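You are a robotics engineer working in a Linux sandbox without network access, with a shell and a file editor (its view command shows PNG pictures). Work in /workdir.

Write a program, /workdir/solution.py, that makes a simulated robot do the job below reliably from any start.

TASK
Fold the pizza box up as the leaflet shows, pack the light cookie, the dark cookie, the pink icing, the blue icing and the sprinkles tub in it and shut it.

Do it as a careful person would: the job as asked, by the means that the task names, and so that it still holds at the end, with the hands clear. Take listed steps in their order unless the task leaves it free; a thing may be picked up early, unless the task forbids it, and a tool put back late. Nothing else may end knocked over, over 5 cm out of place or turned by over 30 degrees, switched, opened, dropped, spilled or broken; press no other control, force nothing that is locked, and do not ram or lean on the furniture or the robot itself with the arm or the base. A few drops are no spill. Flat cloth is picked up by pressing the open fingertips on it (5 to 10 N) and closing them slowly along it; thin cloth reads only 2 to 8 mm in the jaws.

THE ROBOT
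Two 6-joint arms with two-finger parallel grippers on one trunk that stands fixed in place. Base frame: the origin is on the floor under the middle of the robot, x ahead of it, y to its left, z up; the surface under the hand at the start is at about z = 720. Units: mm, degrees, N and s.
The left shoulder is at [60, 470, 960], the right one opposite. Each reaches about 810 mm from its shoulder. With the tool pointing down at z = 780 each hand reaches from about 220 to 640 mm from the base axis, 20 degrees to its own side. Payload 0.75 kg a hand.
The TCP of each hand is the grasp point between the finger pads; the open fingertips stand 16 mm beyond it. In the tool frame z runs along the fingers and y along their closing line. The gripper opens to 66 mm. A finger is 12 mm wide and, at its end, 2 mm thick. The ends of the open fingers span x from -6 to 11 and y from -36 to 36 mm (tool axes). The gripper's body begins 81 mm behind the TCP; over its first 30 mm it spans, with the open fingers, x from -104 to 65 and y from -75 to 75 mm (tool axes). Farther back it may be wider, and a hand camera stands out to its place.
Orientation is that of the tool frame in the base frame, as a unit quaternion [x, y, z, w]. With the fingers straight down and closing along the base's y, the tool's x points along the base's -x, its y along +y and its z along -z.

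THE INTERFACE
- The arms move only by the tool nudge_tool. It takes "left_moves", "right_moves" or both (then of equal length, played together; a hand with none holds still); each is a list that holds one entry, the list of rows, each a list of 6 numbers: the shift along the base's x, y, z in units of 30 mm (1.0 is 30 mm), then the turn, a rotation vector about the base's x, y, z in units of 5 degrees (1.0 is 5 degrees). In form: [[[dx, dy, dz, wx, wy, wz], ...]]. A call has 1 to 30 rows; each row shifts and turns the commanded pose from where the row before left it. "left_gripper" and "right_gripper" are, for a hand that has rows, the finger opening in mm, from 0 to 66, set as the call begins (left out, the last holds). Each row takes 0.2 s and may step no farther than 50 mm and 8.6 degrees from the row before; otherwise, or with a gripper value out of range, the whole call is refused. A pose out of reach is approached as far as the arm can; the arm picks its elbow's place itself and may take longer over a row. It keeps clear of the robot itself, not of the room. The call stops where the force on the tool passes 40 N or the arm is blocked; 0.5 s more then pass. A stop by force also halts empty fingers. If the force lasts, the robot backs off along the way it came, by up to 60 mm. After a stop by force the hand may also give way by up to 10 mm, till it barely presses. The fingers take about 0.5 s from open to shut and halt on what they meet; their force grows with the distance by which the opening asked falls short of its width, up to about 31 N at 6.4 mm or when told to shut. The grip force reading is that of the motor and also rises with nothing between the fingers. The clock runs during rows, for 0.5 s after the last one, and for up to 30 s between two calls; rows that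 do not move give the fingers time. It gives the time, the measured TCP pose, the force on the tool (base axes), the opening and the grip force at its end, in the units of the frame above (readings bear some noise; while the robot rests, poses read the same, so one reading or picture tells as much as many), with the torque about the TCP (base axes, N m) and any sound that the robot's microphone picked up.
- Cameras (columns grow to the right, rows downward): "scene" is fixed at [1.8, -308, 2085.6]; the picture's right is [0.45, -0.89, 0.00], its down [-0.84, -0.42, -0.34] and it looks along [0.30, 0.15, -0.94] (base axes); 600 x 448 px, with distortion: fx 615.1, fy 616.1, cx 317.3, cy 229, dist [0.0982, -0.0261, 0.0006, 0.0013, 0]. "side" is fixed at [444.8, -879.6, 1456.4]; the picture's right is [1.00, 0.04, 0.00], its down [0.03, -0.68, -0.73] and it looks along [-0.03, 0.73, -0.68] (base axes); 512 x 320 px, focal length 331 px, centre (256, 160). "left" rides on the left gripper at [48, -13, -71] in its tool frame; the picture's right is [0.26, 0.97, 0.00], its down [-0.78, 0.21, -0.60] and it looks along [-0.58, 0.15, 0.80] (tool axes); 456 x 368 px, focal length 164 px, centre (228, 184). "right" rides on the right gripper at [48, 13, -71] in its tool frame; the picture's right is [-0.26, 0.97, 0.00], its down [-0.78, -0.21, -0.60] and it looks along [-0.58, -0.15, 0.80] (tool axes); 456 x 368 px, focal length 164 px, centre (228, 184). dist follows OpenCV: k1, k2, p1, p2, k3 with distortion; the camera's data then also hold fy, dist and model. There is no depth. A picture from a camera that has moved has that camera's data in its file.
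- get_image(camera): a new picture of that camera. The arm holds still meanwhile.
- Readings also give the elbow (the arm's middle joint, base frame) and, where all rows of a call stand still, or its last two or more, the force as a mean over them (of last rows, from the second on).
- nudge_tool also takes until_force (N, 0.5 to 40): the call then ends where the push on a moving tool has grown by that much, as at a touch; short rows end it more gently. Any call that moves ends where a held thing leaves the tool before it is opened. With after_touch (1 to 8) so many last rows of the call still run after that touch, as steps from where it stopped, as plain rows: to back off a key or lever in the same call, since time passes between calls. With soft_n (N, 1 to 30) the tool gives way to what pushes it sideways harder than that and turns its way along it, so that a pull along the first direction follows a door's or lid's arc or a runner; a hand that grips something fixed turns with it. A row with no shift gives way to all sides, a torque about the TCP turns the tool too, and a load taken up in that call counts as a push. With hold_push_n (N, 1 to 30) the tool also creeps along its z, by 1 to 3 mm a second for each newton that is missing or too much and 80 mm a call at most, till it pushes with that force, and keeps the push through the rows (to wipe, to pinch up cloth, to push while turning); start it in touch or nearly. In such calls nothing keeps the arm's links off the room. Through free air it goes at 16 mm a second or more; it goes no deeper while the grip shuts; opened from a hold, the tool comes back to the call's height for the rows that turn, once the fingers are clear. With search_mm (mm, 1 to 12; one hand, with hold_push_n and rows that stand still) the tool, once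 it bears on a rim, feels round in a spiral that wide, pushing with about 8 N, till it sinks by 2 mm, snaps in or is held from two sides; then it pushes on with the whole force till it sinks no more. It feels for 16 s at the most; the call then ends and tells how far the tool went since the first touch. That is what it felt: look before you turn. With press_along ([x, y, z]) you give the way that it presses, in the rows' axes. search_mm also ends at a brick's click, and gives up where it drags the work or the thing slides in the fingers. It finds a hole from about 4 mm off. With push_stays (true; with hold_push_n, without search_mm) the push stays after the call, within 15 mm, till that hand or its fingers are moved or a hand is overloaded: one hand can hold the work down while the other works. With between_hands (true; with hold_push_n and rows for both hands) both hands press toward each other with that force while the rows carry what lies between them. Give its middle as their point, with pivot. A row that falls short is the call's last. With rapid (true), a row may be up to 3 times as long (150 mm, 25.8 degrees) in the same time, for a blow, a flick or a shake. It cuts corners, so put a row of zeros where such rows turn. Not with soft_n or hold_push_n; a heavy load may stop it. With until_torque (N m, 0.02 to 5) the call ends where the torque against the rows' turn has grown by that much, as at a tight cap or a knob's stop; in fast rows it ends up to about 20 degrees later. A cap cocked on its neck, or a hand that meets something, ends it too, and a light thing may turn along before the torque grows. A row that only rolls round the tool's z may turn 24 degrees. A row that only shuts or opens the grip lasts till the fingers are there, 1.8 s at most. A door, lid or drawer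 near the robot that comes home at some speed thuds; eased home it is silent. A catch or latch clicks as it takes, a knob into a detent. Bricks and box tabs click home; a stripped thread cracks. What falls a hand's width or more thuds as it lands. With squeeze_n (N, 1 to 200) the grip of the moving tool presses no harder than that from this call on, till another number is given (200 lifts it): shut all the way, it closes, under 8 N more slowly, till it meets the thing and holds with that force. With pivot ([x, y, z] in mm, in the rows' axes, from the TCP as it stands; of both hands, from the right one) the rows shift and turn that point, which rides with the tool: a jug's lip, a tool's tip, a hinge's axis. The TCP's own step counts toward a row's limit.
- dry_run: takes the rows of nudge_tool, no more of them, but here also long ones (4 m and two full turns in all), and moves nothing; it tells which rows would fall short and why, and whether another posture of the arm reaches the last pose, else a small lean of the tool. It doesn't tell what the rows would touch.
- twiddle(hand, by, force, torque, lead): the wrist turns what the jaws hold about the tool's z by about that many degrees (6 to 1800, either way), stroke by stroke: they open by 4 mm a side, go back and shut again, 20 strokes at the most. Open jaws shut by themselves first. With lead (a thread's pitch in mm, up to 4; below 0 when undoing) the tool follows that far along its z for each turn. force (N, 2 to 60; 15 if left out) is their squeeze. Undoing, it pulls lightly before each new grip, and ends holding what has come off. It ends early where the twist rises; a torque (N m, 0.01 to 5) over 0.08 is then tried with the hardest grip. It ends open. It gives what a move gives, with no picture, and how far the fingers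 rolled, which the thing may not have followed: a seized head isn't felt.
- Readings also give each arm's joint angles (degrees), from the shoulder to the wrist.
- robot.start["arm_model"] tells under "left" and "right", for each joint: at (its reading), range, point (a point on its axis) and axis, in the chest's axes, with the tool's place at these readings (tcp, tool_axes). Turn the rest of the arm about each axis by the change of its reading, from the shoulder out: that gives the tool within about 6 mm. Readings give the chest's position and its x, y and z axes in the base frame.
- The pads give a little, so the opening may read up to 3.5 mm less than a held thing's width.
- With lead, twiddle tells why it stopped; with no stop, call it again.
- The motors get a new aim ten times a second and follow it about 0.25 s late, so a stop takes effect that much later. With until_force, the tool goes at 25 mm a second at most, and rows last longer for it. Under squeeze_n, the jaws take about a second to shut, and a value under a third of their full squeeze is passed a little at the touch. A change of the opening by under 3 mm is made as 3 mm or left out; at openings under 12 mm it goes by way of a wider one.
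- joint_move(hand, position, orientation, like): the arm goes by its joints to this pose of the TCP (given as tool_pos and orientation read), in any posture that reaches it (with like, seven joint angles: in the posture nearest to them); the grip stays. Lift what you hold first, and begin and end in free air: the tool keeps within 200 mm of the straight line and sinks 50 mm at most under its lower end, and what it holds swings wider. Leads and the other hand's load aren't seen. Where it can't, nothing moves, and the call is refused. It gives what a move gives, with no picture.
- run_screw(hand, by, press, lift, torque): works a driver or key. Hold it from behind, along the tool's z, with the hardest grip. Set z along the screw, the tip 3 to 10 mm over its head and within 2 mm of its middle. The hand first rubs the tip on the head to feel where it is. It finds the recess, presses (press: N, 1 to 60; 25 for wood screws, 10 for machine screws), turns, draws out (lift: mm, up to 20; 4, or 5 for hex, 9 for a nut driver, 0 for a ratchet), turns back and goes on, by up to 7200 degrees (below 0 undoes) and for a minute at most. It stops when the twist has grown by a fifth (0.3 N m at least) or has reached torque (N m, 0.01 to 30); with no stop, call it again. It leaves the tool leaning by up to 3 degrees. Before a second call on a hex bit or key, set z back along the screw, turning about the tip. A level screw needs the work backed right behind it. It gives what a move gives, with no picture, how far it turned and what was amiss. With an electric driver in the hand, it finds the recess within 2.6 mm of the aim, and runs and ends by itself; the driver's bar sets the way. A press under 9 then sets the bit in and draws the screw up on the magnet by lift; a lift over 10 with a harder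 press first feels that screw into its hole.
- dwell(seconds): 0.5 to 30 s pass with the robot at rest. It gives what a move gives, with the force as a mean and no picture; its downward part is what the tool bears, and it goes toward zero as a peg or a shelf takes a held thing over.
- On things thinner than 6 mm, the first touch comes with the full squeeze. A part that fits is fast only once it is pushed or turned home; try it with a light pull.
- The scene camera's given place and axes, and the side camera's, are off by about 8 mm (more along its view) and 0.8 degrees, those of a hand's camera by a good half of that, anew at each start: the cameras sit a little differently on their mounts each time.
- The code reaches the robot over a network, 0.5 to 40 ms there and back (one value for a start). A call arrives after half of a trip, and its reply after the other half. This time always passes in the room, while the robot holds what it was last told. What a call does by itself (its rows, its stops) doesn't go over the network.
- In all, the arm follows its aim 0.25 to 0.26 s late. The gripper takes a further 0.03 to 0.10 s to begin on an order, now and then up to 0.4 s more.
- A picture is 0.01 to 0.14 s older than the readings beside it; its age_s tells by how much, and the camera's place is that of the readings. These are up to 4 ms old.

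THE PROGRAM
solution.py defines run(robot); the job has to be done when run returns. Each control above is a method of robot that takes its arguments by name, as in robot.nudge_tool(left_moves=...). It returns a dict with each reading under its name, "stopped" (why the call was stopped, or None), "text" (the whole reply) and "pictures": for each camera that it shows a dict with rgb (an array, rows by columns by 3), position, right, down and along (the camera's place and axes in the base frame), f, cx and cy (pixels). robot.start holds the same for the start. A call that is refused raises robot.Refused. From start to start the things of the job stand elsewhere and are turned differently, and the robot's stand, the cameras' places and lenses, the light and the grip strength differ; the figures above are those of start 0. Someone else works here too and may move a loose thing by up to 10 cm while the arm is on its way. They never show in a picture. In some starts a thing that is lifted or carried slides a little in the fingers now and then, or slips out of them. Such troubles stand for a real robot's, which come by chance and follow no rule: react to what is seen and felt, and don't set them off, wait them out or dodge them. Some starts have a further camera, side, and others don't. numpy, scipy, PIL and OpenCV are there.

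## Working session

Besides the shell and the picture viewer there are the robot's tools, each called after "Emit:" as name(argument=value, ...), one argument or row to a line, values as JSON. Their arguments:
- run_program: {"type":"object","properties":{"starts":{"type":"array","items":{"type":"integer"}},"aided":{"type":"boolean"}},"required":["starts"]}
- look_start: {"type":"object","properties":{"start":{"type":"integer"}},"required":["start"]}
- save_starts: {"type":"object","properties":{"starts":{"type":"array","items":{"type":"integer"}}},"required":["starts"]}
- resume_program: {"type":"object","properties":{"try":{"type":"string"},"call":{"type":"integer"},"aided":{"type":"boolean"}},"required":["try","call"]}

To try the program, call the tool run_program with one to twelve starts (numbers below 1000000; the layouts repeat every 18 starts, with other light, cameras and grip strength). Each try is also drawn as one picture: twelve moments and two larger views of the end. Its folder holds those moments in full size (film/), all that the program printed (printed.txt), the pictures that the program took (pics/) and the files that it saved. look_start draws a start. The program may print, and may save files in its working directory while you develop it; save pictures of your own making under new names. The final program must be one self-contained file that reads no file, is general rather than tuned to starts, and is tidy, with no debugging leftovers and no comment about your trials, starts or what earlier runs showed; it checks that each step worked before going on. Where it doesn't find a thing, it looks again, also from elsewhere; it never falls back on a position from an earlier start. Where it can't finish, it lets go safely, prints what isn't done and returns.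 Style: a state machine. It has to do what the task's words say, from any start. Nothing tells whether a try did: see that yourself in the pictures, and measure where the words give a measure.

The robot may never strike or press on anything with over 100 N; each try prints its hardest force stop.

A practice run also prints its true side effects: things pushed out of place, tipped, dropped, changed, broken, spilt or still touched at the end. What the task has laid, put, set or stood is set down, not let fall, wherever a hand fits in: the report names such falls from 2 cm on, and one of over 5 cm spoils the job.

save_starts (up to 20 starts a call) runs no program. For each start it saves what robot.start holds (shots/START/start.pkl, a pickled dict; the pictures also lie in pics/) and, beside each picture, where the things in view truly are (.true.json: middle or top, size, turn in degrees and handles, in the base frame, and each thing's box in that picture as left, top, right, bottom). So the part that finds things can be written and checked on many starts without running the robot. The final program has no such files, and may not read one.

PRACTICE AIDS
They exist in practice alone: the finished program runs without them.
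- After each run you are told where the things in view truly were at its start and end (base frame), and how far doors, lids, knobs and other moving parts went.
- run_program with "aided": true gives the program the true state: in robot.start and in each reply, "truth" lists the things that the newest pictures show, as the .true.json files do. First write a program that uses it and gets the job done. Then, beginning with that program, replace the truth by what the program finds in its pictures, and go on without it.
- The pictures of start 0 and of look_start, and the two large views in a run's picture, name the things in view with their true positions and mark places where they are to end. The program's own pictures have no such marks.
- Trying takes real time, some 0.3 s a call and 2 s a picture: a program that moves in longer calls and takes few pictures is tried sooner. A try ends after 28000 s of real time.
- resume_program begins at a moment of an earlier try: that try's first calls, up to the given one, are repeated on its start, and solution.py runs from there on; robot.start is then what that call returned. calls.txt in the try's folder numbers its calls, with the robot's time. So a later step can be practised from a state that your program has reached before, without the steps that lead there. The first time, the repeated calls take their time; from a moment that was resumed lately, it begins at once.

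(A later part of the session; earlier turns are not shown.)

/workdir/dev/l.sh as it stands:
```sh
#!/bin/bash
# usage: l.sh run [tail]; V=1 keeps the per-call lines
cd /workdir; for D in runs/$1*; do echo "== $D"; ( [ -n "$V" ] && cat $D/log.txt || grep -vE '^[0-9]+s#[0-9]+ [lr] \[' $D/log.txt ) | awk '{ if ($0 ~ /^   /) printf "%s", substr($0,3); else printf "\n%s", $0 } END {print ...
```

```bash
cd /workdir; V=1 dev/l.sh 063_start3 400 | head -150
```

```text
== runs/063_start3

#81 survey [410.4 -245.1 165.4] [-3 0.9 0.1] longer 2.2 m[4 2 0]
#83 move_blank [405 -325 162] m[4 29 1]
#93 lift_side 1 m[0 2 0] sN=47(+0) eNf=-0(-1)
#128 stand_side 1
#130 r [-103 375 230] e [-1 2 0] F [12 -2 -3] g 60.0 60.2 0.0 sN=47? sF=0? eNf=-0? eFf=0? d[0 0 0] t0
#134 r [104 1 15] e [0 1 0] F [2 3 7] g 60.2 0.0 sN=47 sF=0 eNf=-0 eFf=0? d[0 0 0] t0
#136 r [104 0 15] e [0 0 0] F [2 3 6] g 30.0 30.1 0.1 sN=47 sF=0 eNf=-0 eFf=0? d[0 0 0] t0
#138 r [103 2 28] e [0 2 0] F [-2 -5 -11] g 0.0 1.9 33.0 sN=76 sF=0 eNf=-0 eFf=0? d[-7 0 0] t1
#140 r [103 1 29] e [-1 1 1] F [-2 -4 -11] g 0.0 1.9 33.1 sN=76 sF=0 eNf=-0 eFf=0? d[-7 0 0] t1
#142 r [103 1 29] e [0 1 1] F [-4 -5 -3] g 7.0 7.7 4.9 sN=61 sF=1 eNf=-0 eFf=0? d[2 -2 0] t1
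#144 r [102 1 30] e [-1 1 2] F [-3 -6 -2] g 0.0 1.9 32.8 sN=77 sF=1 eNf=-0 eFf=0? d[-6 1 0] t1
#146 r [76 -1 20] e [0 -1 2] F [13 9 12] g 2.2 33.4 sN=139 sF=1 eNf=-4 eFf=1 d[-2 3 0] t0
#148 r [72 -1 13] e [2 -1 4] F [19 11 22] g 13.0 15.7 8.9 sN=139 sF=1 eNf=-3 eFf=1 d[-2 3 0] t0
#151 r [97 1 28] e [-1 1 -1] F [-8 -12 -7] g 13.1 0.0 sN=82 sF=1 eNf=-5 eFf=1? d[3 0 0] t0
#153 r [98 1 28] e [-1 1 -1] F [-6 -9 -9] g 30.0 30.1 0.1 sN=82 sF=1 eNf=-5 eFf=1? d[3 0 0] t0
#155 r [98 -3 99] e [0 -3 1] F [0 -1 -10] g 30.1 0.0 sN=82 sF=1 eNf=-5 eFf=1? d[3 0 0] t0 m[3 0 0] sN=82(+1) eNf=-5(+2) eNb=-5(+2)
#163 stand_side 1
#165 r [-102 376 230] e [-1 2 0] F [16 -3 -5] g 60.0 60.2 0.1 sN=82? sF=1? eNf=-5? eFf=1? d[-1 0 0] t0
#168 r [104 0 76] e [0 0 0] F [-2 -3 5] g 60.2 0.1 sN=82 sF=1 eNf=-5 eFf=1? d[-1 0 0] t0
#171 r [105 2 16] e [2 2 1] F [3 5 7] g 60.2 0.0 sN=82 sF=1 eNf=-5 eFf=1? d[-1 0 0] t0
#173 r [104 1 16] e [1 1 0] F [3 5 6] g 30.0 30.1 0.1 sN=82 sF=1 eNf=-5 eFf=1? d[-1 0 0] t0
#175 r [104 4 28] e [1 4 0] F [0 0 -10] g 0.0 1.9 32.7 sN=75 sF=1 eNf=-5 eFf=1? d[-11 0 1] t3
#177 r [104 4 28] e [0 4 0] F [-1 0 -11] g 0.0 1.9 33.1 sN=75 sF=1 eNf=-5 eFf=1? d[-11 0 0] t3
#179 r [104 3 29] e [1 3 1] F [0 -1 -11] g 7.0 7.7 0.1 sN=76 sF=1 eNf=-5 eFf=1? d[-9 0 0] t0
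#181 r [104 3 29] e [1 3 2] F [0 -1 -4] g 0.0 1.9 32.8 sN=78 sF=1 eNf=-5 eFf=1? d[-8 0 0] t0
#183 r [75 0 20] e [-1 0 2] F [12 10 12] g 1.9 33.3 sN=140 sF=1 eNf=-6 eFf=1 d[-4 3 0] t0
#185 r [72 -1 14] e [2 -1 4] F [17 11 22] g 13.0 15.4 8.4 sN=141 sF=1 eNf=-7 eFf=1 d[-4 3 0] t0
#188 r [98 0 28] e [0 0 0] F [-7 -12 -8] g 12.8 0.0 sN=84 sF=1 eNf=-8 eFf=1? d[1 0 0] t0
#190 r [98 0 28] e [0 0 0] F [-5 -7 -9] g 30.0 29.8 0.1 sN=84 sF=1 eNf=-8 eFf=1? d[1 0 0] t0
#192 r [98 -1 97] e [0 -1 -1] F [1 1 -10] g 29.8 0.1 sN=84 sF=1 eNf=-8 eFf=1? d[1 0 0] t0 m[1 0 0] sN=84(-5) eNf=-8(+11) eNb=-9(+7)
#200 stand_side 1
#202 r [-101 377 230] e [-1 3 0] F [15 -3 -4] g 60.0 59.8 0.0 sN=84? sF=1? eNf=-8? eFf=1? d[0 0 0] t0
#205 r [105 1 77] e [2 1 2] F [-2 -3 6] g 59.8 0.0 sN=84 sF=1 eNf=-8 eFf=1? d[0 0 0] t0
#208 r [107 3 13] e [3 3 -2] F [4 10 7] g 59.8 0.1 sN=84 sF=1 eNf=-8 eFf=1? d[0 0 0] t0
#210 r [106 1 14] e [2 1 -2] F [2 5 6] g 30.0 29.8 0.1 sN=83 sF=1 eNf=-8 eFf=1? d[-1 0 0] t0
#212 r [104 3 26] e [1 3 -1] F [-1 -2 -11] g 0.0 1.9 33.7 sN=76 sF=1 eNf=-8 eFf=1? d[-11 2 1] t3
#214 r [104 3 27] e [1 3 -1] F [-2 -2 -10] g 0.0 1.9 32.6 sN=76 sF=1 eNf=-8 eFf=1? d[-11 2 0] t3
#216 r [104 3 28] e [0 3 0] F [-2 -6 -10] g 7.0 7.7 0.2 sN=76 sF=1 eNf=-8 eFf=1? d[-9 2 0] t0
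#218 r [103 3 28] e [0 3 0] F [-2 -6 -2] g 0.0 1.9 32.8 sN=78 sF=1 eNf=-8 eFf=1? d[-7 1 0] t0
#220 r [76 -1 19] e [0 -1 1] F [14 10 10] g 1.9 33.2 sN=141 sF=1 eNf=-10 eFf=1 d[-2 4 0] t0
#222 r [71 -1 13] e [0 -1 3] F [16 11 20] g 13.0 15.0 7.5 sN=143 sF=1 eNf=-15 eFf=1 d[-2 4 0] t0
#225 r [98 0 28] e [0 0 0] F [-7 -12 -8] g 12.8 0.4 sN=84 sF=1 eNf=-9 eFf=1? d[1 2 0] t0
#227 r [99 0 29] e [1 0 0] F [-6 -9 -9] g 30.0 29.8 0.0 sN=84 sF=1 eNf=-9 eFf=1? d[1 2 0] t0
#229 r [99 -1 98] e [1 -1 0] F [0 1 -10] g 29.8 0.1 sN=84 sF=1 eNf=-9 eFf=1? d[1 2 0] t0 m[1 2 0] sN=84(+1) eNf=-9(+0) eNb=-10(+1)
#237 lift_side -1 m[-1 -1 -2] sF=46(-1) eFf=1(-0)
#271 stand_side -1
#273 r [-116 373 230] e [-1 2 0] F [3 0 2] g 60.0 60.2 0.1 sN=84? sF=46? eNf=-9? eFf=1? d[0 0 0] t0
#277 r [-104 0 14] e [0 0 -2] F [3 2 4] g 60.2 0.1 sN=84 sF=46 eNf=-9 eFf=1 d[0 0 0] t0
#279 r [-104 -1 13] e [-1 -1 -2] F [1 -1 4] g 30.0 30.1 0.2 sN=84 sF=46 eNf=-9 eFf=1 d[0 0 0] t0
#281 r [-102 -1 28] e [1 -1 0] F [-15 -12 -7] g 0.0 1.9 32.8 sN=84 sF=74 eNf=-9 eFf=1 d[5 -2 0] t2
#283 r [-101 0 28] e [2 0 0] F [-14 -11 -7] g 0.0 1.9 33.1 sN=84 sF=74 eNf=-9 eFf=1 d[5 -2 0] t3
#285 r [-100 1 28] e [3 1 0] F [-12 -9 -8] g 7.0 7.0 1.6 sN=84 sF=61 eNf=-9 eFf=1 d[-3 -1 0] t2
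#287 r [-101 1 29] e [2 1 1] F [-8 -7 -2] g 0.0 1.9 25.8 sN=84 sF=75 eNf=-9 eFf=1 d[4 -3 0] t2
#289 r [-77 1 18] e [-1 1 0] F [-3 -4 7] g 2.2 27.0 sN=84 sF=138 eNf=-9 eFf=-2 d[0 -3 0] t0
#291 r [-73 1 12] e [-2 1 3] F [-6 -4 12] g 13.0 14.7 4.2 sN=84 sF=138 eNf=-9 eFf=-3 d[-2 -2 0] t0
#294 r [-98 0 29] e [0 0 1] F [14 10 3] g 14.1 0.3 sN=84 sF=81 eNf=-9 eFf=-1 d[-4 -1 0] t0
#296 r [-99 0 29] e [-1 0 0] F [9 7 4] g 30.0 30.1 0.0 sN=84 sF=81 eNf=-9 eFf=-1 d[-4 -1 0] t0
#298 r [-99 -2 100] e [-1 -2 1] F [1 1 -9] g 30.1 0.1 sN=84 sF=81 eNf=-9 eFf=-1 d[-4 -1 0] t0 m[-4 -1 0] sF=81(-1) eFf=-1(+0) eFb=-1(-0)
#306 stand_side -1
#308 r [-118 370 231] e [-1 2 1] F [12 -3 -3] g 60.0 60.2 0.0 sN=84? sF=81? eNf=-9? eFf=-1? d[0 1 0] t0
#312 r [-103 -1 14] e [0 -1 -2] F [9 5 4] g 60.2 0.0 sN=84 sF=81 eNf=-9 eFf=-1 d[0 0 0] t0
#314 r [-104 -1 14] e [0 -1 -2] F [7 4 3] g 30.0 30.1 0.0 sN=84 sF=81 eNf=-9 eFf=-1 d[0 0 0] t0
#316 r [-101 -2 26] e [2 -2 -2] F [-11 -7 -9] g 0.0 1.9 33.1 sN=84 sF=75 eNf=-9 eFf=-1 d[7 -1 0] t3
#318 r [-101 -2 26] e [2 -2 -2] F [-10 -8 -8] g 0.0 1.9 32.9 sN=84 sF=75 eNf=-9 eFf=-1 d[7 -1 0] t3
#320 r [-101 -2 26] e [2 -2 -2] F [-12 -8 -7] g 7.0 7.7 0.3 sN=84 sF=75 eNf=-9 eFf=-1 d[5 0 0] t0
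#322 r [-101 -2 27] e [2 -2 -1] F [-17 -13 -1] g 0.0 1.9 33.4 sN=84 sF=77 eNf=-9 eFf=-1 d[4 0 0] t0
#324 r [-77 1 19] e [0 1 1] F [-6 -5 8] g 2.2 32.5 sN=84 sF=139 eNf=-9 eFf=-3 d[1 -3 -1] t0
#326 r [-73 1 14] e [-3 1 4] F [-7 -3 13] g 13.0 14.7 5.6 sN=84 sF=139 eNf=-9 eFf=-5 d[1 -3 -1] t0
#329 r [-98 1 29] e [0 1 0] F [14 10 3] g 13.1 0.0 sN=84 sF=82 eNf=-9 eFf=-1 d[-3 -2 0] t0
#331 r [-99 0 30] e [0 0 1] F [4 3 4] g 30.0 30.1 0.1 sN=84 sF=82 eNf=-9 eFf=-1 d[-3 -2 0] t0
#333 r [-99 0 98] e [-1 0 0] F [2 2 -8] g 30.1 0.0 sN=84 sF=82 eNf=-9 eFf=-1 d[-3 -2 0] t0 m[-3 -2 0] sF=82(-1) eFf=-1(+0) eFb=-1(-0)
#341 stand_side -1
#343 r [-121 367 231] e [-1 2 1] F [13 -3 -4] g 60.0 60.2 0.0 sN=84? sF=82? eNf=-9? eFf=-1? d[0 0 0] t0
#347 r [-102 -1 14] e [1 -1 -2] F [9 6 6] g 60.2 0.1 sN=84 sF=82 eNf=-9 eFf=-1 d[0 0 0] t0
#349 r [-103 -1 14] e [1 -1 -2] F [7 5 5] g 30.0 30.1 0.1 sN=84 sF=82 eNf=-9 eFf=-1 d[0 0 0] t0
#351 r [-101 -1 25] e [2 -1 -3] F [-7 -5 -9] g 0.0 1.9 32.9 sN=84 sF=75 eNf=-9 eFf=-1 d[8 -2 0] t3
#353 r [-101 -1 25] e [2 -1 -2] F [-8 -6 -9] g 0.0 1.9 33.1 sN=84 sF=75 eNf=-9 eFf=-1 d[8 -2 0] t3
#355 r [-101 -1 27] e [3 -1 -1] F [-3 -3 -8] g 7.0 7.7 0.3 sN=84 sF=75 eNf=-9 eFf=-1 d[5 -1 0] t0
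#357 r [-100 -1 27] e [3 -1 -1] F [-10 -7 -1] g 0.0 1.9 33.7 sN=84 sF=77 eNf=-9 eFf=-1 d[4 0 0] t0
#359 r [-77 0 20] e [-1 0 2] F [-6 -5 8] g 2.2 32.7 sN=84 sF=139 eNf=-9 eFf=-3 d[3 -3 0] t0
#361 r [-73 -1 14] e [-2 -1 5] F [-3 5 16] g 13.0 15.0 5.9 sN=84 sF=140 eNf=-9 eFf=-5 d[2 -3 0] t0
#364 r [-98 -1 29] e [0 -1 0] F [14 11 4] g 13.1 0.1 sN=84 sF=82 eNf=-9 eFf=-1 d[-3 -2 0] t0
#366 r [-99 -1 29] e [0 -1 1] F [13 10 4] g 30.0 30.1 0.1 sN=84 sF=82 eNf=-9 eFf=-1 d[-3 -2 1] t0
#368 r [-99 -1 100] e [-1 -1 1] F [2 2 -9] g 30.1 0.1 sN=84 sF=82 eNf=-9 eFf=-1 d[-3 -2 1] t0 m[-3 -2 1] sF=82(-1) eFf=-1(+0) eFb=-1(-1)
#376 move_box [412 -385 187] m[1 3 0]
#386 fold_ear 1 -1 m[-6 -8 -5] sN=87(+1) eNf=86(-0)
#410 fold_ear -1 -1 m[5 -3 2] sF=86(-0) eFf=89(-0) wF=0(+4)
#434 fold_ear 1 1 m[-8 4 2] sN=87(+1) eNb=89(+1) wF=0(+4)
#458 fold_ear -1 1 m[3 4 -1] sF=86(-0) eFb=90(+2) wF=0(+5)
#482 tip_over -1 m[0 2 0] fr=26(+1) wF=0(+5)
#501 raise_front m[-3 -1 0] fr=50(+3) wF=0(+5)
#520 roll_front m[2 -8 0] fr=52(+2) ri=57(-2) in=18(+2) wF=0(+5)
#547 lock_front
#549 r [36 285 232] e [0 3 2] F [-4 1 -6] g 64.0 65.9 0.0 fr=52? ri=57? in=18? eNf=86? eFf=88? sN=87 sF=86? d[-1 -1 0] t0
#553 r [-1 -128 68] e [-1 1 -1] F [-3 -3 6] g 65.9 0.0 fr=52 ri=60 in=18 eNf=86 eFf=88 sN=87 sF=86 d[-1 -1 0] t0
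#555 r [1 -109 61] e [1 -1 -1] F [-13 -10 -6] g 65.9 0.1 fr=60 ri=71 in=21 eNf=86 eFf=88 sN=87 sF=86 d[-1 -4 0] t0
#557 r [0 -88 37] e [0 -3 3] F [0 -4 17] g 65.9 0.0 fr=79 ri=76 in=43 eNf=93 eFf=97 sN=91 sF=92 d[-1 -5 0] t0
#559 r [-2 -77 38] e [-2 -1 1] F [-12 -7 -1] g 43 44.8 2.4 fr=82 ri=69 in=52 eNf=89 eFf=97 sN=89 sF=92 d[2 -4 0] t0
#561 r [-3 -77 35] e [-3 1 4] F [11 5 18] g 41 42.6 2.1 fr=83 ri=64 in=61 eNf=89 eFf=97 sN=88 sF=92 d[2 -4 0] t0
#563 r [-3 -77 30] e [-3 1 4] F [9 6 15] g 38 39.0 1.6 fr=86 ri=52 in=79 eNf=89 eFf=97 sN=88 sF=92 d[2 -4 0] t0
#565 r [-3 -80 24] e [-3 1 2] F [3 1 0] g 34 35.8 1.7 fr=86 ri=66 in=74 eNf=89 eFf=89 sN=89 sF=89 d[2 -3 0] t0
#565 STOP 1 slip
#567 r [2 -82 16] e [2 0 -2] F [-6 0 6] g 30 31.0 0.6 fr=87 ri=78 in=72 eNf=89 eFf=89 sN=89 sF=89 d[-1 -1 0] t0
#569 r [1 -86 12] e [1 -1 -4] F [12 7 5] g 26 24.3 1.9 fr=88 ri=84 in=76 eNf=90 eFf=90 sN=89 sF=89 d[0 0 0] t0
#571 r [1 -87 11] e [1 1 -3] F [8 4 7] g 21 21.4 0.9 fr=89 ri=85 in=78 eNf=90 eFf=90 sN=89 sF=89 d[0 0 -1] t0
#573 r [0 -89 11] e [0 1 -1] F [11 8 8] g 16 17.3 8.9 fr=89 ri=78 in=90 eNf=90 eFf=90 sN=89 sF=89 d[1 0 -1] t0
#575 r [0 -93 11] e [0 1 -1] F [12 6 4] g 0.0 8.6 18.3 fr=90 ri=72 in=108 eNf=90 eFf=90 sN=88 sF=88 d[0 0 -1] t0
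#577 r [0 -93 12] e [0 1 0] F [11 7 6] g 0.0 8.3 18.6 fr=90 ri=72 in=108 eNf=90 eFf=90 sN=88 sF=88 d[0 0 -1] t0
#579 r [1 -93 11] e [1 0 -1] F [-14 -7 -6] g 8.6 19.4 fr=90 ri=75 in=105 eNf=90 eFf=90 sN=89 sF=89 d[-1 0 -1] t0
#581 r [1 -92 11] e [1 0 -1] F [-13 -5 -5] g 9.0 20.8 fr=90 ri=78 in=102 eNf=90 eFf=90 sN=89 sF=89 d[-1 -2 -1] t0
#583 r [2 -92 12] e [2 1 1] F [-14 -6 -2] g 9.3 33.0 fr=90 ri=80 in=100 eNf=90 eFf=90 sN=89 sF=89 d[-1 -2 -1] t1
#583 heard: click, click
#585 r [1 -90 12] e [2 2 0] F [-11 -4 -4] g 40.0 40.3 0.0 fr=90 ri=80 in=99 eNf=90 eFf=90 sN=89 sF=89 d[-1 -2 -1] t0
#587 r [1 -92 66] e [1 1 -1] F [1 2 -10] g 40.3 0.0 fr=90 ri=80 in=99 eNf=90 eFf=90 sN=89 sF=89 d[-1 -2 -1] t0 m[-1 -2 0] fr=90(+2) ri=80(-1) in=99(+6) eNf=90(-1) eFf=90(+11) wF=0(+5)
#595 level_ridge m[-4 -3 0] in=99(+6) eFf=90(+11) wF=0(+5)
#603 tip_over 1 m[3 -2 -2] in=99(+6) ba=18(-1) eFf=90(+11) wF=0(+5)
#622 move_box [365 -222 167] m[1 0 0] in=99(+6) eFf=90(+11) wF=0(+5)
#632 fold_wing -1 m[11 6 -3] ri=85(-8) in=94(+10) ba=17(-1) li=-2(-2) fl=-13(+11) eFf=90(+11) wF=90(-7)
#659 fold_wing -1
wings: the fingers missed the card m[-22 19 7] ri=86(-9) in=94(+10) ba=17(+0) li=-2(-0) fl=-13(+11) eFf=90(+11) wF=89(-4)
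#684 fold_wing -1
wings: the fingers missed the card m[3 59 0] ri=91(-14) in=94(+10) ba=12(+2) li=-3(-2) fl=-13(+11) eFf=90(+11) wF=89(-4)
#709 move_box [365 -222 167] m[1 2 0] ri=91(-14) in=89(+15) fl=-13(+11) eFf=90(+11)
#719 fold_wing -1
wings: the fingers missed the card m[8 7 -2] ri=91(-14) in=89(+14) ba=13(-0) li=-3(-2) fl=-13(+11) eFf=90(+11) wF=86(-7)
#744 fold_wing -1
wings: the fingers missed the card
Not done: wings, flap, packing, lid
#761 end wings cpu 87
```

```bash
cd /workdir; V=1 dev/l.sh 063_start11 900 | awk '/roll_front/{p=1} p' | head -70; dev/l.sh 061 | grep -E "==|stand_side|lock_front|roll_front|heard|Not done|end|fold_ear"
```

```text
#522 roll_front m[4 -8 -1] fr=52(+4) ri=57(-58) in=19(+59) eFb=89(+15) wF=0(+5)
#549 lock_front
#551 r [13 282 231] e [-1 2 1] F [6 -5 -1] g 64.0 65.9 0.1 fr=52? ri=57? in=19? eNf=88? eFf=89? sN=80 sF=87? d[1 -1 0] t0
#555 r [-1 -130 67] e [-1 0 0] F [-3 -4 6] g 65.9 0.1 fr=52 ri=60 in=19 eNf=88 eFf=89 sN=80 sF=87 d[1 -1 0] t0
#557 r [0 -110 62] e [0 -1 0] F [-14 -10 -4] g 65.9 0.1 fr=61 ri=69 in=21 eNf=88 eFf=89 sN=80 sF=87 d[1 -4 0] t0
#559 r [0 -88 41] e [0 -2 6] F [-3 -5 25] g 65.9 0.3 fr=81 ri=76 in=36 eNf=108 eFf=91 sN=92 sF=88 d[1 -4 0] t0
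#561 r [-4 -81 44] e [-4 -5 8] F [-10 -9 5] g 43 46.4 7.3 fr=82 ri=72 in=41 eNf=108 eFf=90 sN=92 sF=88 d[5 -1 0] t0
#563 r [-4 -81 43] e [-4 -3 9] F [20 8 25] g 41 46.2 14.6 fr=82 ri=71 in=42 eNf=108 eFf=90 sN=92 sF=87 d[5 -1 0] t0
#565 r [-4 -82 43] e [-4 -3 10] F [20 9 24] g 38 41.6 9.0 fr=84 ri=61 in=54 eNf=108 eFf=89 sN=92 sF=87 d[5 -1 0] t0
#567 r [-4 -82 43] e [-4 -2 9] F [16 7 15] g 34 37.8 9.0 fr=85 ri=52 in=65 eNf=108 eFf=89 sN=92 sF=87 d[5 -1 0] t0
#569 r [-4 -83 43] e [-4 0 8] F [15 8 15] g 30 34.3 11.8 fr=87 ri=45 in=74 eNf=107 eFf=89 sN=92 sF=87 d[5 -1 0] t0
#571 r [-4 -84 43] e [-4 1 8] F [8 7 20] g 26 31.6 14.9 fr=88 ri=38 in=82 eNf=107 eFf=89 sN=92 sF=87 d[5 -1 0] t0
#573 r [-4 -84 43] e [-4 4 7] F [11 10 20] g 21 29.4 23.4 fr=89 ri=31 in=90 eNf=106 eFf=90 sN=92 sF=87 d[5 -1 0] t0
#575 r [-5 -86 43] e [-5 4 7] F [13 12 17] g 16 26.2 30.3 fr=90 ri=19 in=103 eNf=106 eFf=90 sN=92 sF=87 d[5 1 0] t0
#577 r [-3 -90 43] e [-3 0 5] F [1 2 -3] g 16 25.7 28.1 fr=91 ri=19 in=104 eNf=105 eFf=92 sN=92 sF=87 d[4 5 0] t0
#579 r [-3 -90 44] e [-3 -1 6] F [2 2 -2] g 16 25.1 26.7 fr=91 ri=19 in=104 eNf=105 eFf=95 sN=92 sF=87 d[4 6 0] t0
#581 r [-3 -91 44] e [-3 -1 5] F [3 2 -2] g 16 24.8 25.1 fr=91 ri=19 in=105 eNf=105 eFf=97 sN=92 sF=87 d[4 6 0] t0
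#583 r [-5 -93 47] e [-2 1 2] F [-2 1 -6] g 0.0 23.2 30.0 fr=91 ri=19 in=106 eNf=104 eFf=97 sN=92 sF=87 d[4 8 -1] t1
#585 r [-5 -93 47] e [-2 0 2] F [-1 0 0] g 0.0 22.4 30.2 fr=91 ri=18 in=107 eNf=103 eFf=96 sN=92 sF=87 d[5 8 0] t1
#587 r [-5 -93 47] e [-1 0 0] F [4 2 -2] g 0.0 21.9 29.5 fr=91 ri=18 in=108 eNf=103 eFf=96 sN=92 sF=87 d[5 8 0] t1
#589 r [-6 -94 48] e [-2 0 1] F [2 1 -1] g 0.0 21.3 29.9 fr=91 ri=18 in=109 eNf=102 eFf=96 sN=92 sF=87 d[5 8 0] t1
#591 r [-6 -94 50] e [-3 -1 1] F [0 1 -8] g 0.0 20.5 29.9 fr=91 ri=18 in=110 eNf=102 eFf=95 sN=92 sF=87 d[5 8 -1] t2
#593 r [-5 -94 50] e [-2 0 1] F [1 1 -7] g 0.0 19.7 29.8 fr=91 ri=18 in=111 eNf=101 eFf=95 sN=92 sF=87 d[5 8 -1] t2
#595 r [-6 -94 53] e [-2 -1 2] F [1 1 -8] g 0.0 18.9 30.0 fr=91 ri=18 in=112 eNf=101 eFf=95 sN=92 sF=87 d[5 8 -1] t3
#597 r [-6 -94 53] e [-2 -1 2] F [2 0 -8] g 0.0 17.8 30.8 fr=91 ri=16 in=116 eNf=99 eFf=94 sN=92 sF=87 d[5 8 -1] t3
#599 r [-6 -94 54] e [0 0 1] F [-13 -7 -4] g 17.3 29.4 fr=91 ri=17 in=117 eNf=99 eFf=93 sN=92 sF=87 d[5 8 -1] t3
#601 r [-6 -94 54] e [0 0 1] F [-12 -7 -3] g 17.0 29.6 fr=91 ri=18 in=118 eNf=98 eFf=93 sN=92 sF=87 d[5 7 -1] t3
#603 r [-6 -94 55] e [0 0 1] F [-14 -5 -3] g 16.7 30.0 fr=91 ri=20 in=119 eNf=97 eFf=92 sN=92 sF=87 d[5 7 -1] t3
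#605 r [-6 -94 53] e [0 0 0] F [-14 -5 -4] g 15.9 30.4 fr=91 ri=21 in=122 eNf=95 eFf=92 sN=92 sF=87 d[5 6 0] t3
#607 r [-6 -93 54] e [0 1 0] F [-10 -3 -1] g 9.7 29.9 fr=91 ri=45 in=125 eNf=90 eFf=90 sN=91 sF=88 d[6 2 0] t3
#609 r [-5 -94 51] e [1 0 -2] F [10 4 2] g 8.4 30.1 fr=91 ri=49 in=124 eNf=90 eFf=90 sN=91 sF=88 d[5 2 0] t2
#611 r [-4 -94 51] e [2 0 -3] F [13 6 1] g 8.1 29.9 fr=90 ri=49 in=124 eNf=90 eFf=90 sN=91 sF=88 d[5 0 0] t1
#613 r [-5 -93 52] e [1 1 -2] F [-13 -6 -5] g 7.8 30.0 fr=91 ri=58 in=121 eNf=90 eFf=90 sN=91 sF=88 d[6 1 0] t2
#615 r [-6 -93 53] e [0 1 -1] F [-13 -4 -6] g 8.4 30.0 fr=90 ri=60 in=119 eNf=90 eFf=90 sN=91 sF=88 d[6 1 0] t2
#617 r [-5 -94 51] e [1 0 -2] F [-4 -3 4] g 8.9 30.1 fr=90 ri=60 in=119 eNf=90 eFf=90 sN=91 sF=88 d[6 1 0] t2
#619 r [-5 -93 51] e [1 1 -3] F [-4 -2 5] g 40.0 39.7 0.1 fr=79 ri=44 in=80 eNf=89 eFf=89 sN=88 sF=88 d[6 1 0] t0
#621 r [-7 -94 108] e [-1 0 0] F [3 2 -10] g 40.0 0.1 fr=53 ri=43 in=70 eNf=86 eFf=88 sN=83 sF=87 d[4 0 0] t0 m[4 0 1] fr=53(-2) ri=43(+17) in=70(-17) eNf=86(+7) eFf=88(+2) eFb=89(+15) wF=0(
#629 lock_front
#631 r [18 285 231] e [-2 3 1] F [4 -3 0] g 64.0 65.9 0.1 fr=53? ri=43? in=70? eNf=86? eFf=88? sN=83 sF=87? d[1 -2 0] t0
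#635 r [0 -115 46] e [0 1 0] F [2 0 10] g 65.9 0.0 fr=53 ri=43 in=70 eNf=87 eFf=88 sN=84 sF=87 d[1 -2 0] t0
#637 r [-1 -104 46] e [-1 -1 1] F [-12 -8 -2] g 65.9 0.7 fr=62 ri=44 in=72 eNf=99 eFf=88 sN=86 sF=87 d[1 -2 0] t0
#639 r [-2 -92 44] e [-2 -7 9] F [-7 -9 8] g 65.6 0.1 fr=75 ri=44 in=72 eNf=115 eFf=88 sN=92 sF=87 d[2 -4 0] t0
#641 r [-5 -82 47] e [-5 -6 10] F [-11 -8 6] g 43 45.4 5.1 fr=78 ri=29 in=87 eNf=115 eFf=88 sN=92 sF=87 d[5 -3 0] t0
#643 r [-6 -82 47] e [-6 -5 10] F [13 5 22] g 41 45.1 11.9 fr=78 ri=28 in=88 eNf=115 eFf=88 sN=92 sF=87 d[5 -3 0] t0
#645 r [-5 -82 47] e [-5 -3 10] F [14 6 21] g 38 42.4 12.9 fr=80 ri=16 in=99 eNf=114 eFf=88 sN=92 sF=87 d[5 -3 0] t0
#647 r [-5 -83 47] e [-5 -2 9] F [6 4 6] g 34 40.5 17.6 fr=81 ri=12 in=103 eNf=114 eFf=89 sN=92 sF=87 d[5 -3 0] t0
#649 r [-5 -83 47] e [-5 0 8] F [3 5 2] g 30 38.9 26.2 fr=81 ri=11 in=104 eNf=114 eFf=89 sN=92 sF=87 d[5 -3 0] t0
#651 r [-5 -87 48] e [-5 -2 9] F [8 5 4] g 26 36.2 29.3 fr=82 ri=9 in=106 eNf=114 eFf=89 sN=92 sF=87 d[4 0 0] t0
#653 r [-4 -88 49] e [-4 -1 8] F [6 5 -1] g 21 35.1 26.1 fr=82 ri=9 in=106 eNf=114 eFf=89 sN=92 sF=87 d[4 1 0] t0
#655 r [-4 -90 49] e [-4 0 7] F [9 5 0] g 16 34.3 23.9 fr=82 ri=9 in=106 eNf=114 eFf=89 sN=92 sF=87 d[4 3 0] t1
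#657 r [-4 -91 50] e [-4 -1 6] F [6 5 -1] g 16 32.4 29.7 fr=83 ri=8 in=107 eNf=114 eFf=89 sN=92 sF=87 d[4 3 0] t1
#659 r [-4 -91 50] e [-4 -1 5] F [1 2 -3] g 16 31.9 30.2 fr=83 ri=7 in=107 eNf=114 eFf=89 sN=92 sF=87 d[4 3 0] t1
#661 r [-5 -91 51] e [-5 -1 6] F [2 2 -3] g 16 31.3 30.4 fr=83 ri=7 in=107 eNf=114 eFf=89 sN=92 sF=87 d[4 3 0] t1
#663 r [-7 -95 57] e [-2 -2 5] F [1 0 -5] g 0.0 0.0 23.1 fr=54 ri=32 in=74 eNf=91 eFf=89 sN=80 sF=87 d[6 -12 0] t0
#665 r [-7 -95 57] e [-2 -2 5] F [0 0 -5] g 0.0 0.0 22.7 fr=53 ri=32 in=73 eNf=91 eFf=89 sN=80 sF=87 d[6 -12 0] t0
#667 r [-7 -95 56] e [0 0 -1] F [-11 -5 -5] g 0.0 22.5 fr=52 ri=36 in=73 eNf=91 eFf=89 sN=80 sF=87 d[6 -12 0] t0
#669 r [-6 -95 56] e [0 0 -1] F [-14 -5 -5] g 0.0 22.9 fr=52 ri=36 in=73 eNf=91 eFf=89 sN=80 sF=87 d[6 -12 0] t0
#671 r [-7 -95 56] e [0 0 -1] F [-14 -5 -5] g 0.0 23.4 fr=51 ri=36 in=74 eNf=91 eFf=89 sN=80 sF=87 d[6 -13 0] t0
#673 r [-7 -95 56] e [0 0 -1] F [-14 -5 -5] g 0.0 23.1 fr=51 ri=36 in=73 eNf=91 eFf=89 sN=80 sF=87 d[6 -13 0] t0
#675 r [-6 -95 56] e [0 0 -1] F [-13 -4 -4] g 0.0 22.9 fr=50 ri=37 in=74 eNf=91 eFf=89 sN=80 sF=87 d[6 -13 0] t0
#677 r [-6 -96 55] e [0 -1 -2] F [13 5 2] g 0.0 23.2 fr=49 ri=37 in=74 eNf=91 eFf=89 sN=80 sF=87 d[6 -13 0] t0
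#679 r [-6 -95 54] e [1 0 -3] F [13 6 3] g 0.0 23.1 fr=49 ri=37 in=74 eNf=91 eFf=89 sN=80 sF=87 d[6 -13 0] t0
#681 r [-6 -95 55] e [0 0 -2] F [-14 -6 -6] g 0.0 22.3 fr=48 ri=38 in=74 eNf=91 eFf=89 sN=80 sF=87 d[6 -13 0] t0
#683 r [-7 -95 56] e [0 0 -1] F [-15 -5 -5] g 0.0 23.2 fr=47 ri=37 in=74 eNf=91 eFf=89 sN=80 sF=87 d[6 -13 0] t0
#685 r [-7 -95 54] e [-1 0 -3] F [-4 -2 4] g 0.0 22.8 fr=47 ri=38 in=76 eNf=91 eFf=89 sN=80 sF=87 d[6 -13 0] t0
#687 r [-8 -98 58] e [-1 -3 1] F [0 -3 11] g 40.0 38.9 0.0 fr=57 ri=45 in=77 eNf=105 eFf=93 sN=90 sF=90 d[6 -19 0] t0
#689 r [-8 -96 113] e [-2 -1 1] F [3 2 -9] g 40.0 0.0 fr=52 ri=36 in=72 eNf=91 eFf=89 sN=80 sF=87 d[3 -23 0] t0 m[3 -23 0] fr=52(-2) ri=36(+18) in=72(-18) eNf=91(+4) eFf=89(+2) eFb=89(+15) w
#697 lock_front
#699 r [18 263 230] e [-1 3 0] F [4 -1 0] g 64.0 65.9 0.0 fr=52? ri=36? in=72? eNf=91? eFf=89? sN=80 sF=87 d[2 -1 0] t0
#703 r [0 -117 49] e [0 1 -1] F [-4 -3 6] g 65.9 0.1 fr=52 ri=36 in=74 eNf=91 eFf=89 sN=80 sF=87 d[1 -1 0] t0
== runs/061_start1
#159 stand_side 1 145
#190 stand_side 1 145 m[-4 4 0] sN=87(-3) eNf=-10(+7) eNb=-10(+8)
#247 stand_side -1 145 m[5 -4 1] sF=83(-0) eFf=-1(-0) eFb=-1(-2)
#279 fold_ear 1 -1 m[-11 -13 -7] sN=87(-1) eNf=86(-1)
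#303 fold_ear -1 -1 m[16 -11 8] sF=83(-1) eFf=87(-1)
#327 fold_ear 1 1 m[-85 24 39] sN=87(-2) eNb=59(-0) eFf=87(+5)
#361 fold_ear 1 1 m[-1 -1 0] sN=87(-0) eNb=91(+1)
#383 fold_ear -1 1 m[11 10 -5] sF=83(-1) eFb=88(+1)
#445 roll_front m[6 -3 1] fr=52(+1) ri=57(-4) in=14(+5)
#472 lock_front
#506 heard: click, click m[3 1 0] fr=90(+1) ri=80(-1) in=99(+2) eNf=90(-3) eFf=90(+9) m[-1 -3 0]
#526 end done cpu 43
== runs/061_start3
#145 stand_side 1 145 m[-5 2 0] sN=84(+1) eNf=-1(-0) eNb=-1(+1)
#202 stand_side -1 145 m[9 -1 0] sF=83(-1) eFf=-1(-0) eFb=-1(-0) wF=0(+4)
#234 fold_ear 1 -1 m[-25 -24 -16] sN=84(-0) eNf=68(+24)
#268 fold_ear 1 -1 m[-8 -3 -2] sN=84(+1) eNf=90(-0)
#290 fold_ear -1 -1 m[2 -3 2] sF=83(-1) eFf=90(-1)
#314 fold_ear 1 1 m[-10 6 5] sN=84(+1) eNb=88(+1)
#338 fold_ear -1 1 m[6 5 -3] sF=83(-1) eFb=89(+2)
#400 roll_front m[3 -5 0] fr=52(+2) ri=57(-4) in=14(+3)
#427 lock_front
#459 heard: click, click m[3 0 0] fr=90(+2) ri=80(+2) in=99(+1) eNf=90(+0) eFf=90(+1) m[-3 -3 1]
#479 end done cpu 42
== runs/061_start6
#135 stand_side 1 145 m[-5 2 0] sN=84(-3) eNf=-1(+5) eNb=-1(+1)
#192 stand_side -1 145 m[12 -2 -1] sF=83(-0) eFf=-1(-0) eFb=-1(-2)
#224 fold_ear 1 -1 m[0 -1 0] sN=84(+1) eNf=91(-0)
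#248 fold_ear -1 -1 m[4 -4 2] sF=83(-1) eFf=89(+6)
#272 fold_ear 1 1 m[-52 20 23] sN=85(-1) eNb=73(-1)
#306 fold_ear 1 1 m[-2 0 0] sN=85(+1) eNb=91(+1)
#327 fold_ear -1 1 m[27 23 -15] sF=83(-0) eFb=82(+0)
#361 fold_ear -1 1 m[4 1 -2] sF=83(-0) eFb=91(+1)
#420 roll_front m[6 -8 -1] fr=52(+0) ri=58(-1) in=17(+2) eFf=88(+5)
#447 lock_front
#481 heard: click, click m[5 0 0] fr=90(+1) ri=80(+1) in=99(+1) eNf=90(+2) eFf=90(+3) m[-1 -1 0]
#501 end done cpu 41
== runs/061_start8
#145 stand_side 1 145 m[-3 5 0] sN=87(-2) eNf=-9(+8) eNb=-10(+8)
#202 stand_side -1 145 m[8 -2 0] sF=83(+0) eFf=-1(-0) eFb=-1(-0)
#234 fold_ear 1 -1 m[-4 -5 -3] sN=87(-5) eNf=88(+10)
#258 fold_ear -1 -1 m[1 -1 1] sF=83(+0) eFf=91(-1)
#282 fold_ear 1 1 m[-8 5 3] sN=87(+0) eNb=89(+2)
#306 fold_ear -1 1 m[9 9 -5] sF=83(-0) eFb=88(+1)
#368 roll_front m[8 -10 0] fr=52(+1) ri=57(-1) in=18(+1) eFf=87(+6)
#395 lock_front
#427 heard: click, click m[3 -1 0] fr=90(+3) ri=80(-4) in=99(+4) eNf=90(-8) eFf=90(+12) m[-1 -3 1]
#447 end done cpu 39
```

```bash
cd /workdir; V=1 dev/l.sh 063_start11 900 | awk '/stand_side/{p=1} p' | grep -v " 230\]" | head -64 | cut -c1-130; diff <(sed -n '/def stand_side/,/def fold_ear/p' runs/061_start1/solution.py) <(sed -n '/def stand_side/,/def fold_ear/p' src/f_folding.py)
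```

```text
#138 stand_side 1
#144 r [105 -1 15] e [0 -1 -1] F [3 10 6] g 59.9 0.1 sN=44 sF=0 eNf=-1 eFf=0? d[1 0 0] t0
#146 r [106 -2 14] e [0 -2 -1] F [2 10 6] g 30.0 30.0 0.0 sN=44 sF=0 eNf=-1 eFf=0? d[2 0 0] t0
#148 r [102 -3 29] e [-1 -3 1] F [-1 -8 -10] g 0.0 1.9 29.6 sN=75 sF=0 eNf=-1 eFf=0 d[-3 3 0] t1
#150 r [102 -3 29] e [-1 -3 1] F [-3 -8 -9] g 0.0 1.9 29.9 sN=75 sF=0 eNf=-1 eFf=0 d[-3 3 0] t1
#152 r [103 -3 29] e [-1 -3 1] F [-1 -5 -1] g 7.0 7.3 1.7 sN=61 sF=1 eNf=-1 eFf=0? d[4 1 0] t2
#154 r [102 -3 29] e [-1 -3 1] F [-1 -6 -1] g 0.0 2.2 21.9 sN=76 sF=1 eNf=-1 eFf=0 d[-3 4 1] t1
#156 r [76 -1 18] e [0 -1 0] F [12 11 10] g 2.4 23.2 sN=138 sF=1 eNf=-2 eFf=0 d[-2 2 1] t0
#158 r [70 -3 14] e [0 -3 4] F [15 14 24] g 13.0 14.0 1.5 sN=133 sF=1 eNf=-1 eFf=0 d[4 1 1] t0
#161 r [98 0 29] e [0 0 1] F [-6 -13 -7] g 12.7 0.1 sN=75 sF=1 eNf=-1 eFf=0 d[7 -1 1] t0
#163 r [98 0 30] e [0 0 1] F [-5 -12 -7] g 30.0 29.7 0.0 sN=75 sF=1 eNf=-1 eFf=0 d[7 -1 1] t0
#165 r [97 -1 99] e [-1 -1 0] F [1 3 -10] g 29.7 0.1 sN=75 sF=1 eNf=-1 eFf=0 d[7 -1 1] t0 m[7 -1 1] sN=75(-2) eNf=-1(+1) eNb=-1(-1
#173 stand_side 1
#178 r [103 0 76] e [-1 0 0] F [-2 -5 4] g 59.7 0.0 sN=75 sF=1 eNf=-1 eFf=0? d[0 1 0] t0
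#181 r [104 -1 15] e [0 -1 0] F [4 9 7] g 59.7 0.0 sN=75 sF=1 eNf=-1 eFf=0 d[0 1 0] t0
#183 r [104 -2 15] e [0 -2 -1] F [3 9 7] g 30.0 29.7 0.1 sN=75 sF=1 eNf=-1 eFf=0 d[0 1 0] t0
#185 r [103 0 28] e [0 0 0] F [-4 -11 -9] g 0.0 1.9 29.8 sN=75 sF=1 eNf=-1 eFf=0 d[-8 1 0] t3
#187 r [103 0 28] e [0 0 0] F [-3 -11 -10] g 0.0 1.9 29.7 sN=75 sF=1 eNf=-1 eFf=0 d[-8 0 0] t3
#189 r [103 1 28] e [0 1 0] F [-2 -8 -9] g 7.0 7.8 0.0 sN=75 sF=1 eNf=-1 eFf=0 d[-6 -1 0] t0
#191 r [103 1 28] e [0 1 0] F [-2 -10 -3] g 0.0 1.9 30.4 sN=78 sF=1 eNf=-1 eFf=0 d[-5 -1 0] t0
#193 r [76 0 19] e [0 0 1] F [11 11 11] g 2.2 29.8 sN=139 sF=1 eNf=-3 eFf=0 d[-3 2 0] t0
#195 r [72 -3 14] e [1 -3 5] F [19 14 25] g 13.0 14.0 2.4 sN=135 sF=1 eNf=-2 eFf=0 d[1 2 0] t0
#198 r [98 -1 29] e [0 -1 1] F [-7 -12 -7] g 13.2 0.0 sN=77 sF=1 eNf=-1 eFf=0 d[5 -1 1] t0
#200 r [98 0 29] e [0 0 1] F [-5 -11 -6] g 30.0 30.0 0.1 sN=77 sF=1 eNf=-1 eFf=0 d[5 -1 1] t0
#202 r [98 -1 99] e [0 -1 0] F [2 3 -10] g 30.0 0.1 sN=77 sF=1 eNf=-1 eFf=0 d[5 -1 1] t0 m[5 -1 1] sN=77(-2) eNf=-1(-1) eNb=-1(-0)
#210 stand_side 1
#215 r [104 0 76] e [1 0 1] F [-3 -5 6] g 59.9 0.1 sN=77 sF=1 eNf=-1 eFf=0? d[0 1 0] t0
#218 r [104 -1 15] e [0 -1 -1] F [4 10 6] g 59.9 0.1 sN=77 sF=1 eNf=-1 eFf=0 d[0 1 0] t0
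#220 r [103 -2 14] e [0 -2 -2] F [1 5 4] g 30.0 30.0 0.0 sN=77 sF=1 eNf=-1 eFf=0 d[0 1 0] t0
#222 r [104 0 27] e [0 0 -1] F [-4 -12 -11] g 0.0 1.9 30.2 sN=75 sF=1 eNf=-1 eFf=0 d[-8 1 0] t3
#224 r [103 0 28] e [0 0 0] F [-3 -10 -9] g 0.0 1.9 30.1 sN=75 sF=1 eNf=-1 eFf=0 d[-9 0 0] t4
#226 r [103 1 28] e [0 1 1] F [-3 -11 -9] g 7.0 7.8 0.0 sN=75 sF=1 eNf=-1 eFf=0 d[-6 -1 0] t0
#228 r [103 2 29] e [0 2 1] F [-3 -6 -2] g 0.0 1.9 30.1 sN=78 sF=1 eNf=-1 eFf=0 d[-5 -1 0] t0
#230 r [76 0 19] e [0 0 1] F [13 12 12] g 2.2 29.9 sN=139 sF=1 eNf=-3 eFf=0 d[-4 1 0] t0
#232 r [70 -3 15] e [-1 -3 5] F [18 14 24] g 13.0 14.0 2.5 sN=136 sF=1 eNf=-2 eFf=0 d[2 1 0] t0
#235 r [97 -2 29] e [-1 -2 1] F [-5 -12 -8] g 13.2 0.3 sN=77 sF=1 eNf=-1 eFf=0 d[6 -1 0] t0
#237 r [98 -2 29] e [0 -2 0] F [-6 -11 -6] g 30.0 30.0 0.0 sN=77 sF=1 eNf=-1 eFf=0 d[6 -1 0] t0
#239 r [97 -2 100] e [-1 -2 1] F [0 -2 -8] g 30.0 0.0 sN=77 sF=1 eNf=-1 eFf=0 d[6 -1 0] t0 m[6 -1 0] sN=77(-1) eNf=-1(-0) eNb=-1(-
#247 lift_side -1 m[4 -2 0] sF=54(-0) eFf=1(-1)
#280 stand_side -1
#286 r [-104 -1 16] e [-1 -1 0] F [13 10 6] g 59.7 0.0 sN=77 sF=54 eNf=-1 eFf=1 d[1 0 0] t0
#288 r [-105 -2 15] e [-2 -2 0] F [14 10 5] g 30.0 29.7 0.0 sN=77 sF=54 eNf=-1 eFf=1 d[1 0 0] t0
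#290 r [-103 -1 28] e [0 -1 0] F [-15 -11 -8] g 0.0 1.9 29.7 sN=77 sF=74 eNf=-1 eFf=1 d[9 -2 -1] t3
#292 r [-102 0 29] e [1 0 1] F [-13 -9 -9] g 0.0 1.9 29.9 sN=77 sF=74 eNf=-1 eFf=1 d[8 -2 0] t3
#294 r [-102 -1 33] e [2 -1 5] F [-1 -1 -4] g 7.0 8.1 0.0 sN=77 sF=57 eNf=-1 eFf=1 d[-8 6 0] t0
#296 r [-101 -2 37] e [2 -2 9] F [0 0 2] g 0.0 2.7 29.9 sN=77 sF=71 eNf=-1 eFf=1 d[0 5 -1] t0
#298 r [-78 -6 26] e [-2 -6 8] F [0 -6 15] g 2.2 30.0 sN=77 sF=139 eNf=-1 eFf=-4 d[18 1 -1] t0
#300 r [-76 -4 17] e [-5 -4 8] F [-6 -5 16] g 13.0 15.4 7.0 sN=77 sF=142 eNf=-1 eFf=-9 d[17 1 -1] t0
#303 r [-98 0 28] e [0 0 0] F [13 9 3] g 13.2 0.1 sN=77 sF=87 eNf=-1 eFf=-10 d[7 2 0] t0
#305 r [-98 0 28] e [0 0 0] F [13 10 4] g 30.0 30.2 0.0 sN=77 sF=87 eNf=-1 eFf=-10 d[7 2 0] t0
#307 r [-100 -1 100] e [-2 -1 2] F [4 1 -8] g 30.2 0.0 sN=77 sF=87 eNf=-1 eFf=-10 d[7 2 0] t0 m[7 2 0] sF=87(-1) eFf=-10(+1) eFb=-
#315 move_box [412 -385 187] m[3 -1 -1]
#325 fold_ear 1 -1 m[-22 -23 -14] sN=80(-1) eNf=79(+1)
#349 move_box [412 -385 187] m[2 0 0]
#359 fold_ear 1 -1 m[-6 -6 -3] sN=80(-0) eNf=91(-95)
#380 fold_ear 1 -1
ears: the fingers missed the card m[1 0 0] sN=80(-0) eNf=91(-94)
#396 fold_ear 1 -1
ears: the fingers missed the card m[1 0 0] sN=80(+0) eNf=91(-1) wF=0(+4)
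#412 fold_ear -1 -1 m[3 -3 2] sF=87(-1) eFf=90(+1) wF=0(+5)
#436 fold_ear 1 1 m[-4 1 1] sN=80(-1) eNb=90(+2) wF=0(+5)
#460 fold_ear -1 1 m[6 4 -2] sF=87(-1) eFb=90(+14) wF=0(+5)
#484 tip_over -1 m[0 -1 0] fr=25(+2) eFb=90(+14) wF=0(+5)
#503 raise_front m[-1 -1 0] fr=50(+3) eFb=89(+15) wF=0(+5)
1,2c1,2
<     def stand_side(self, side, top):
<         """Takes a half-raised side wall by its middle and bends it inward."""
---
>     def stand_side(self, side):
>         """Takes a half-raised side wall by its middle, bends it inward and presses it down with the outer finger."""
8,9c8,9
<             return [shifted(around, 60 * Z), around] + [crease.hand(crease.at(0, 27, lean) + 6 * crease.out, lean, *style)
<                                                         for lean in np.linspace(-12, top - 87, 14)]
---
>             bend = [crease.hand(crease.at(0, 27, lean) + 6 * crease.out, lean, *style) for lean in np.linspace(-12, 52, 13)]
>             return [shifted(around, 60 * Z), around, crease.hand(crease.at(-21, 8), 52, *style)] + bend
11c11
<         _, (above, around, *bend) = arm.easiest(plan, styles(0, 12, -12, 22, -22))
---
>         _, (above, around, pressed, *bend) = arm.easiest(plan, styles(0, 12, -12, 22, -22))
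13c13,14
<         self.expect({('side', side): kept(top), ('ear', side, FRONT): 0, ('ear', side, BACK): 0})
---
>         self.expect(*({('side', side): angle, ('ear', side, FRONT): ears, ('ear', side, BACK): ears}
>                       for angle, ears in ((89, -12), (83, 0))))
20c21,23
<         arm.follow(bend[1:], push=-2 * Z)
---
>         arm.follow(bend[1:], push=-4 * Z)
>         with suppress(Slipped):
>             arm.line(pressed, push=-12 * Z, gap=13)
```

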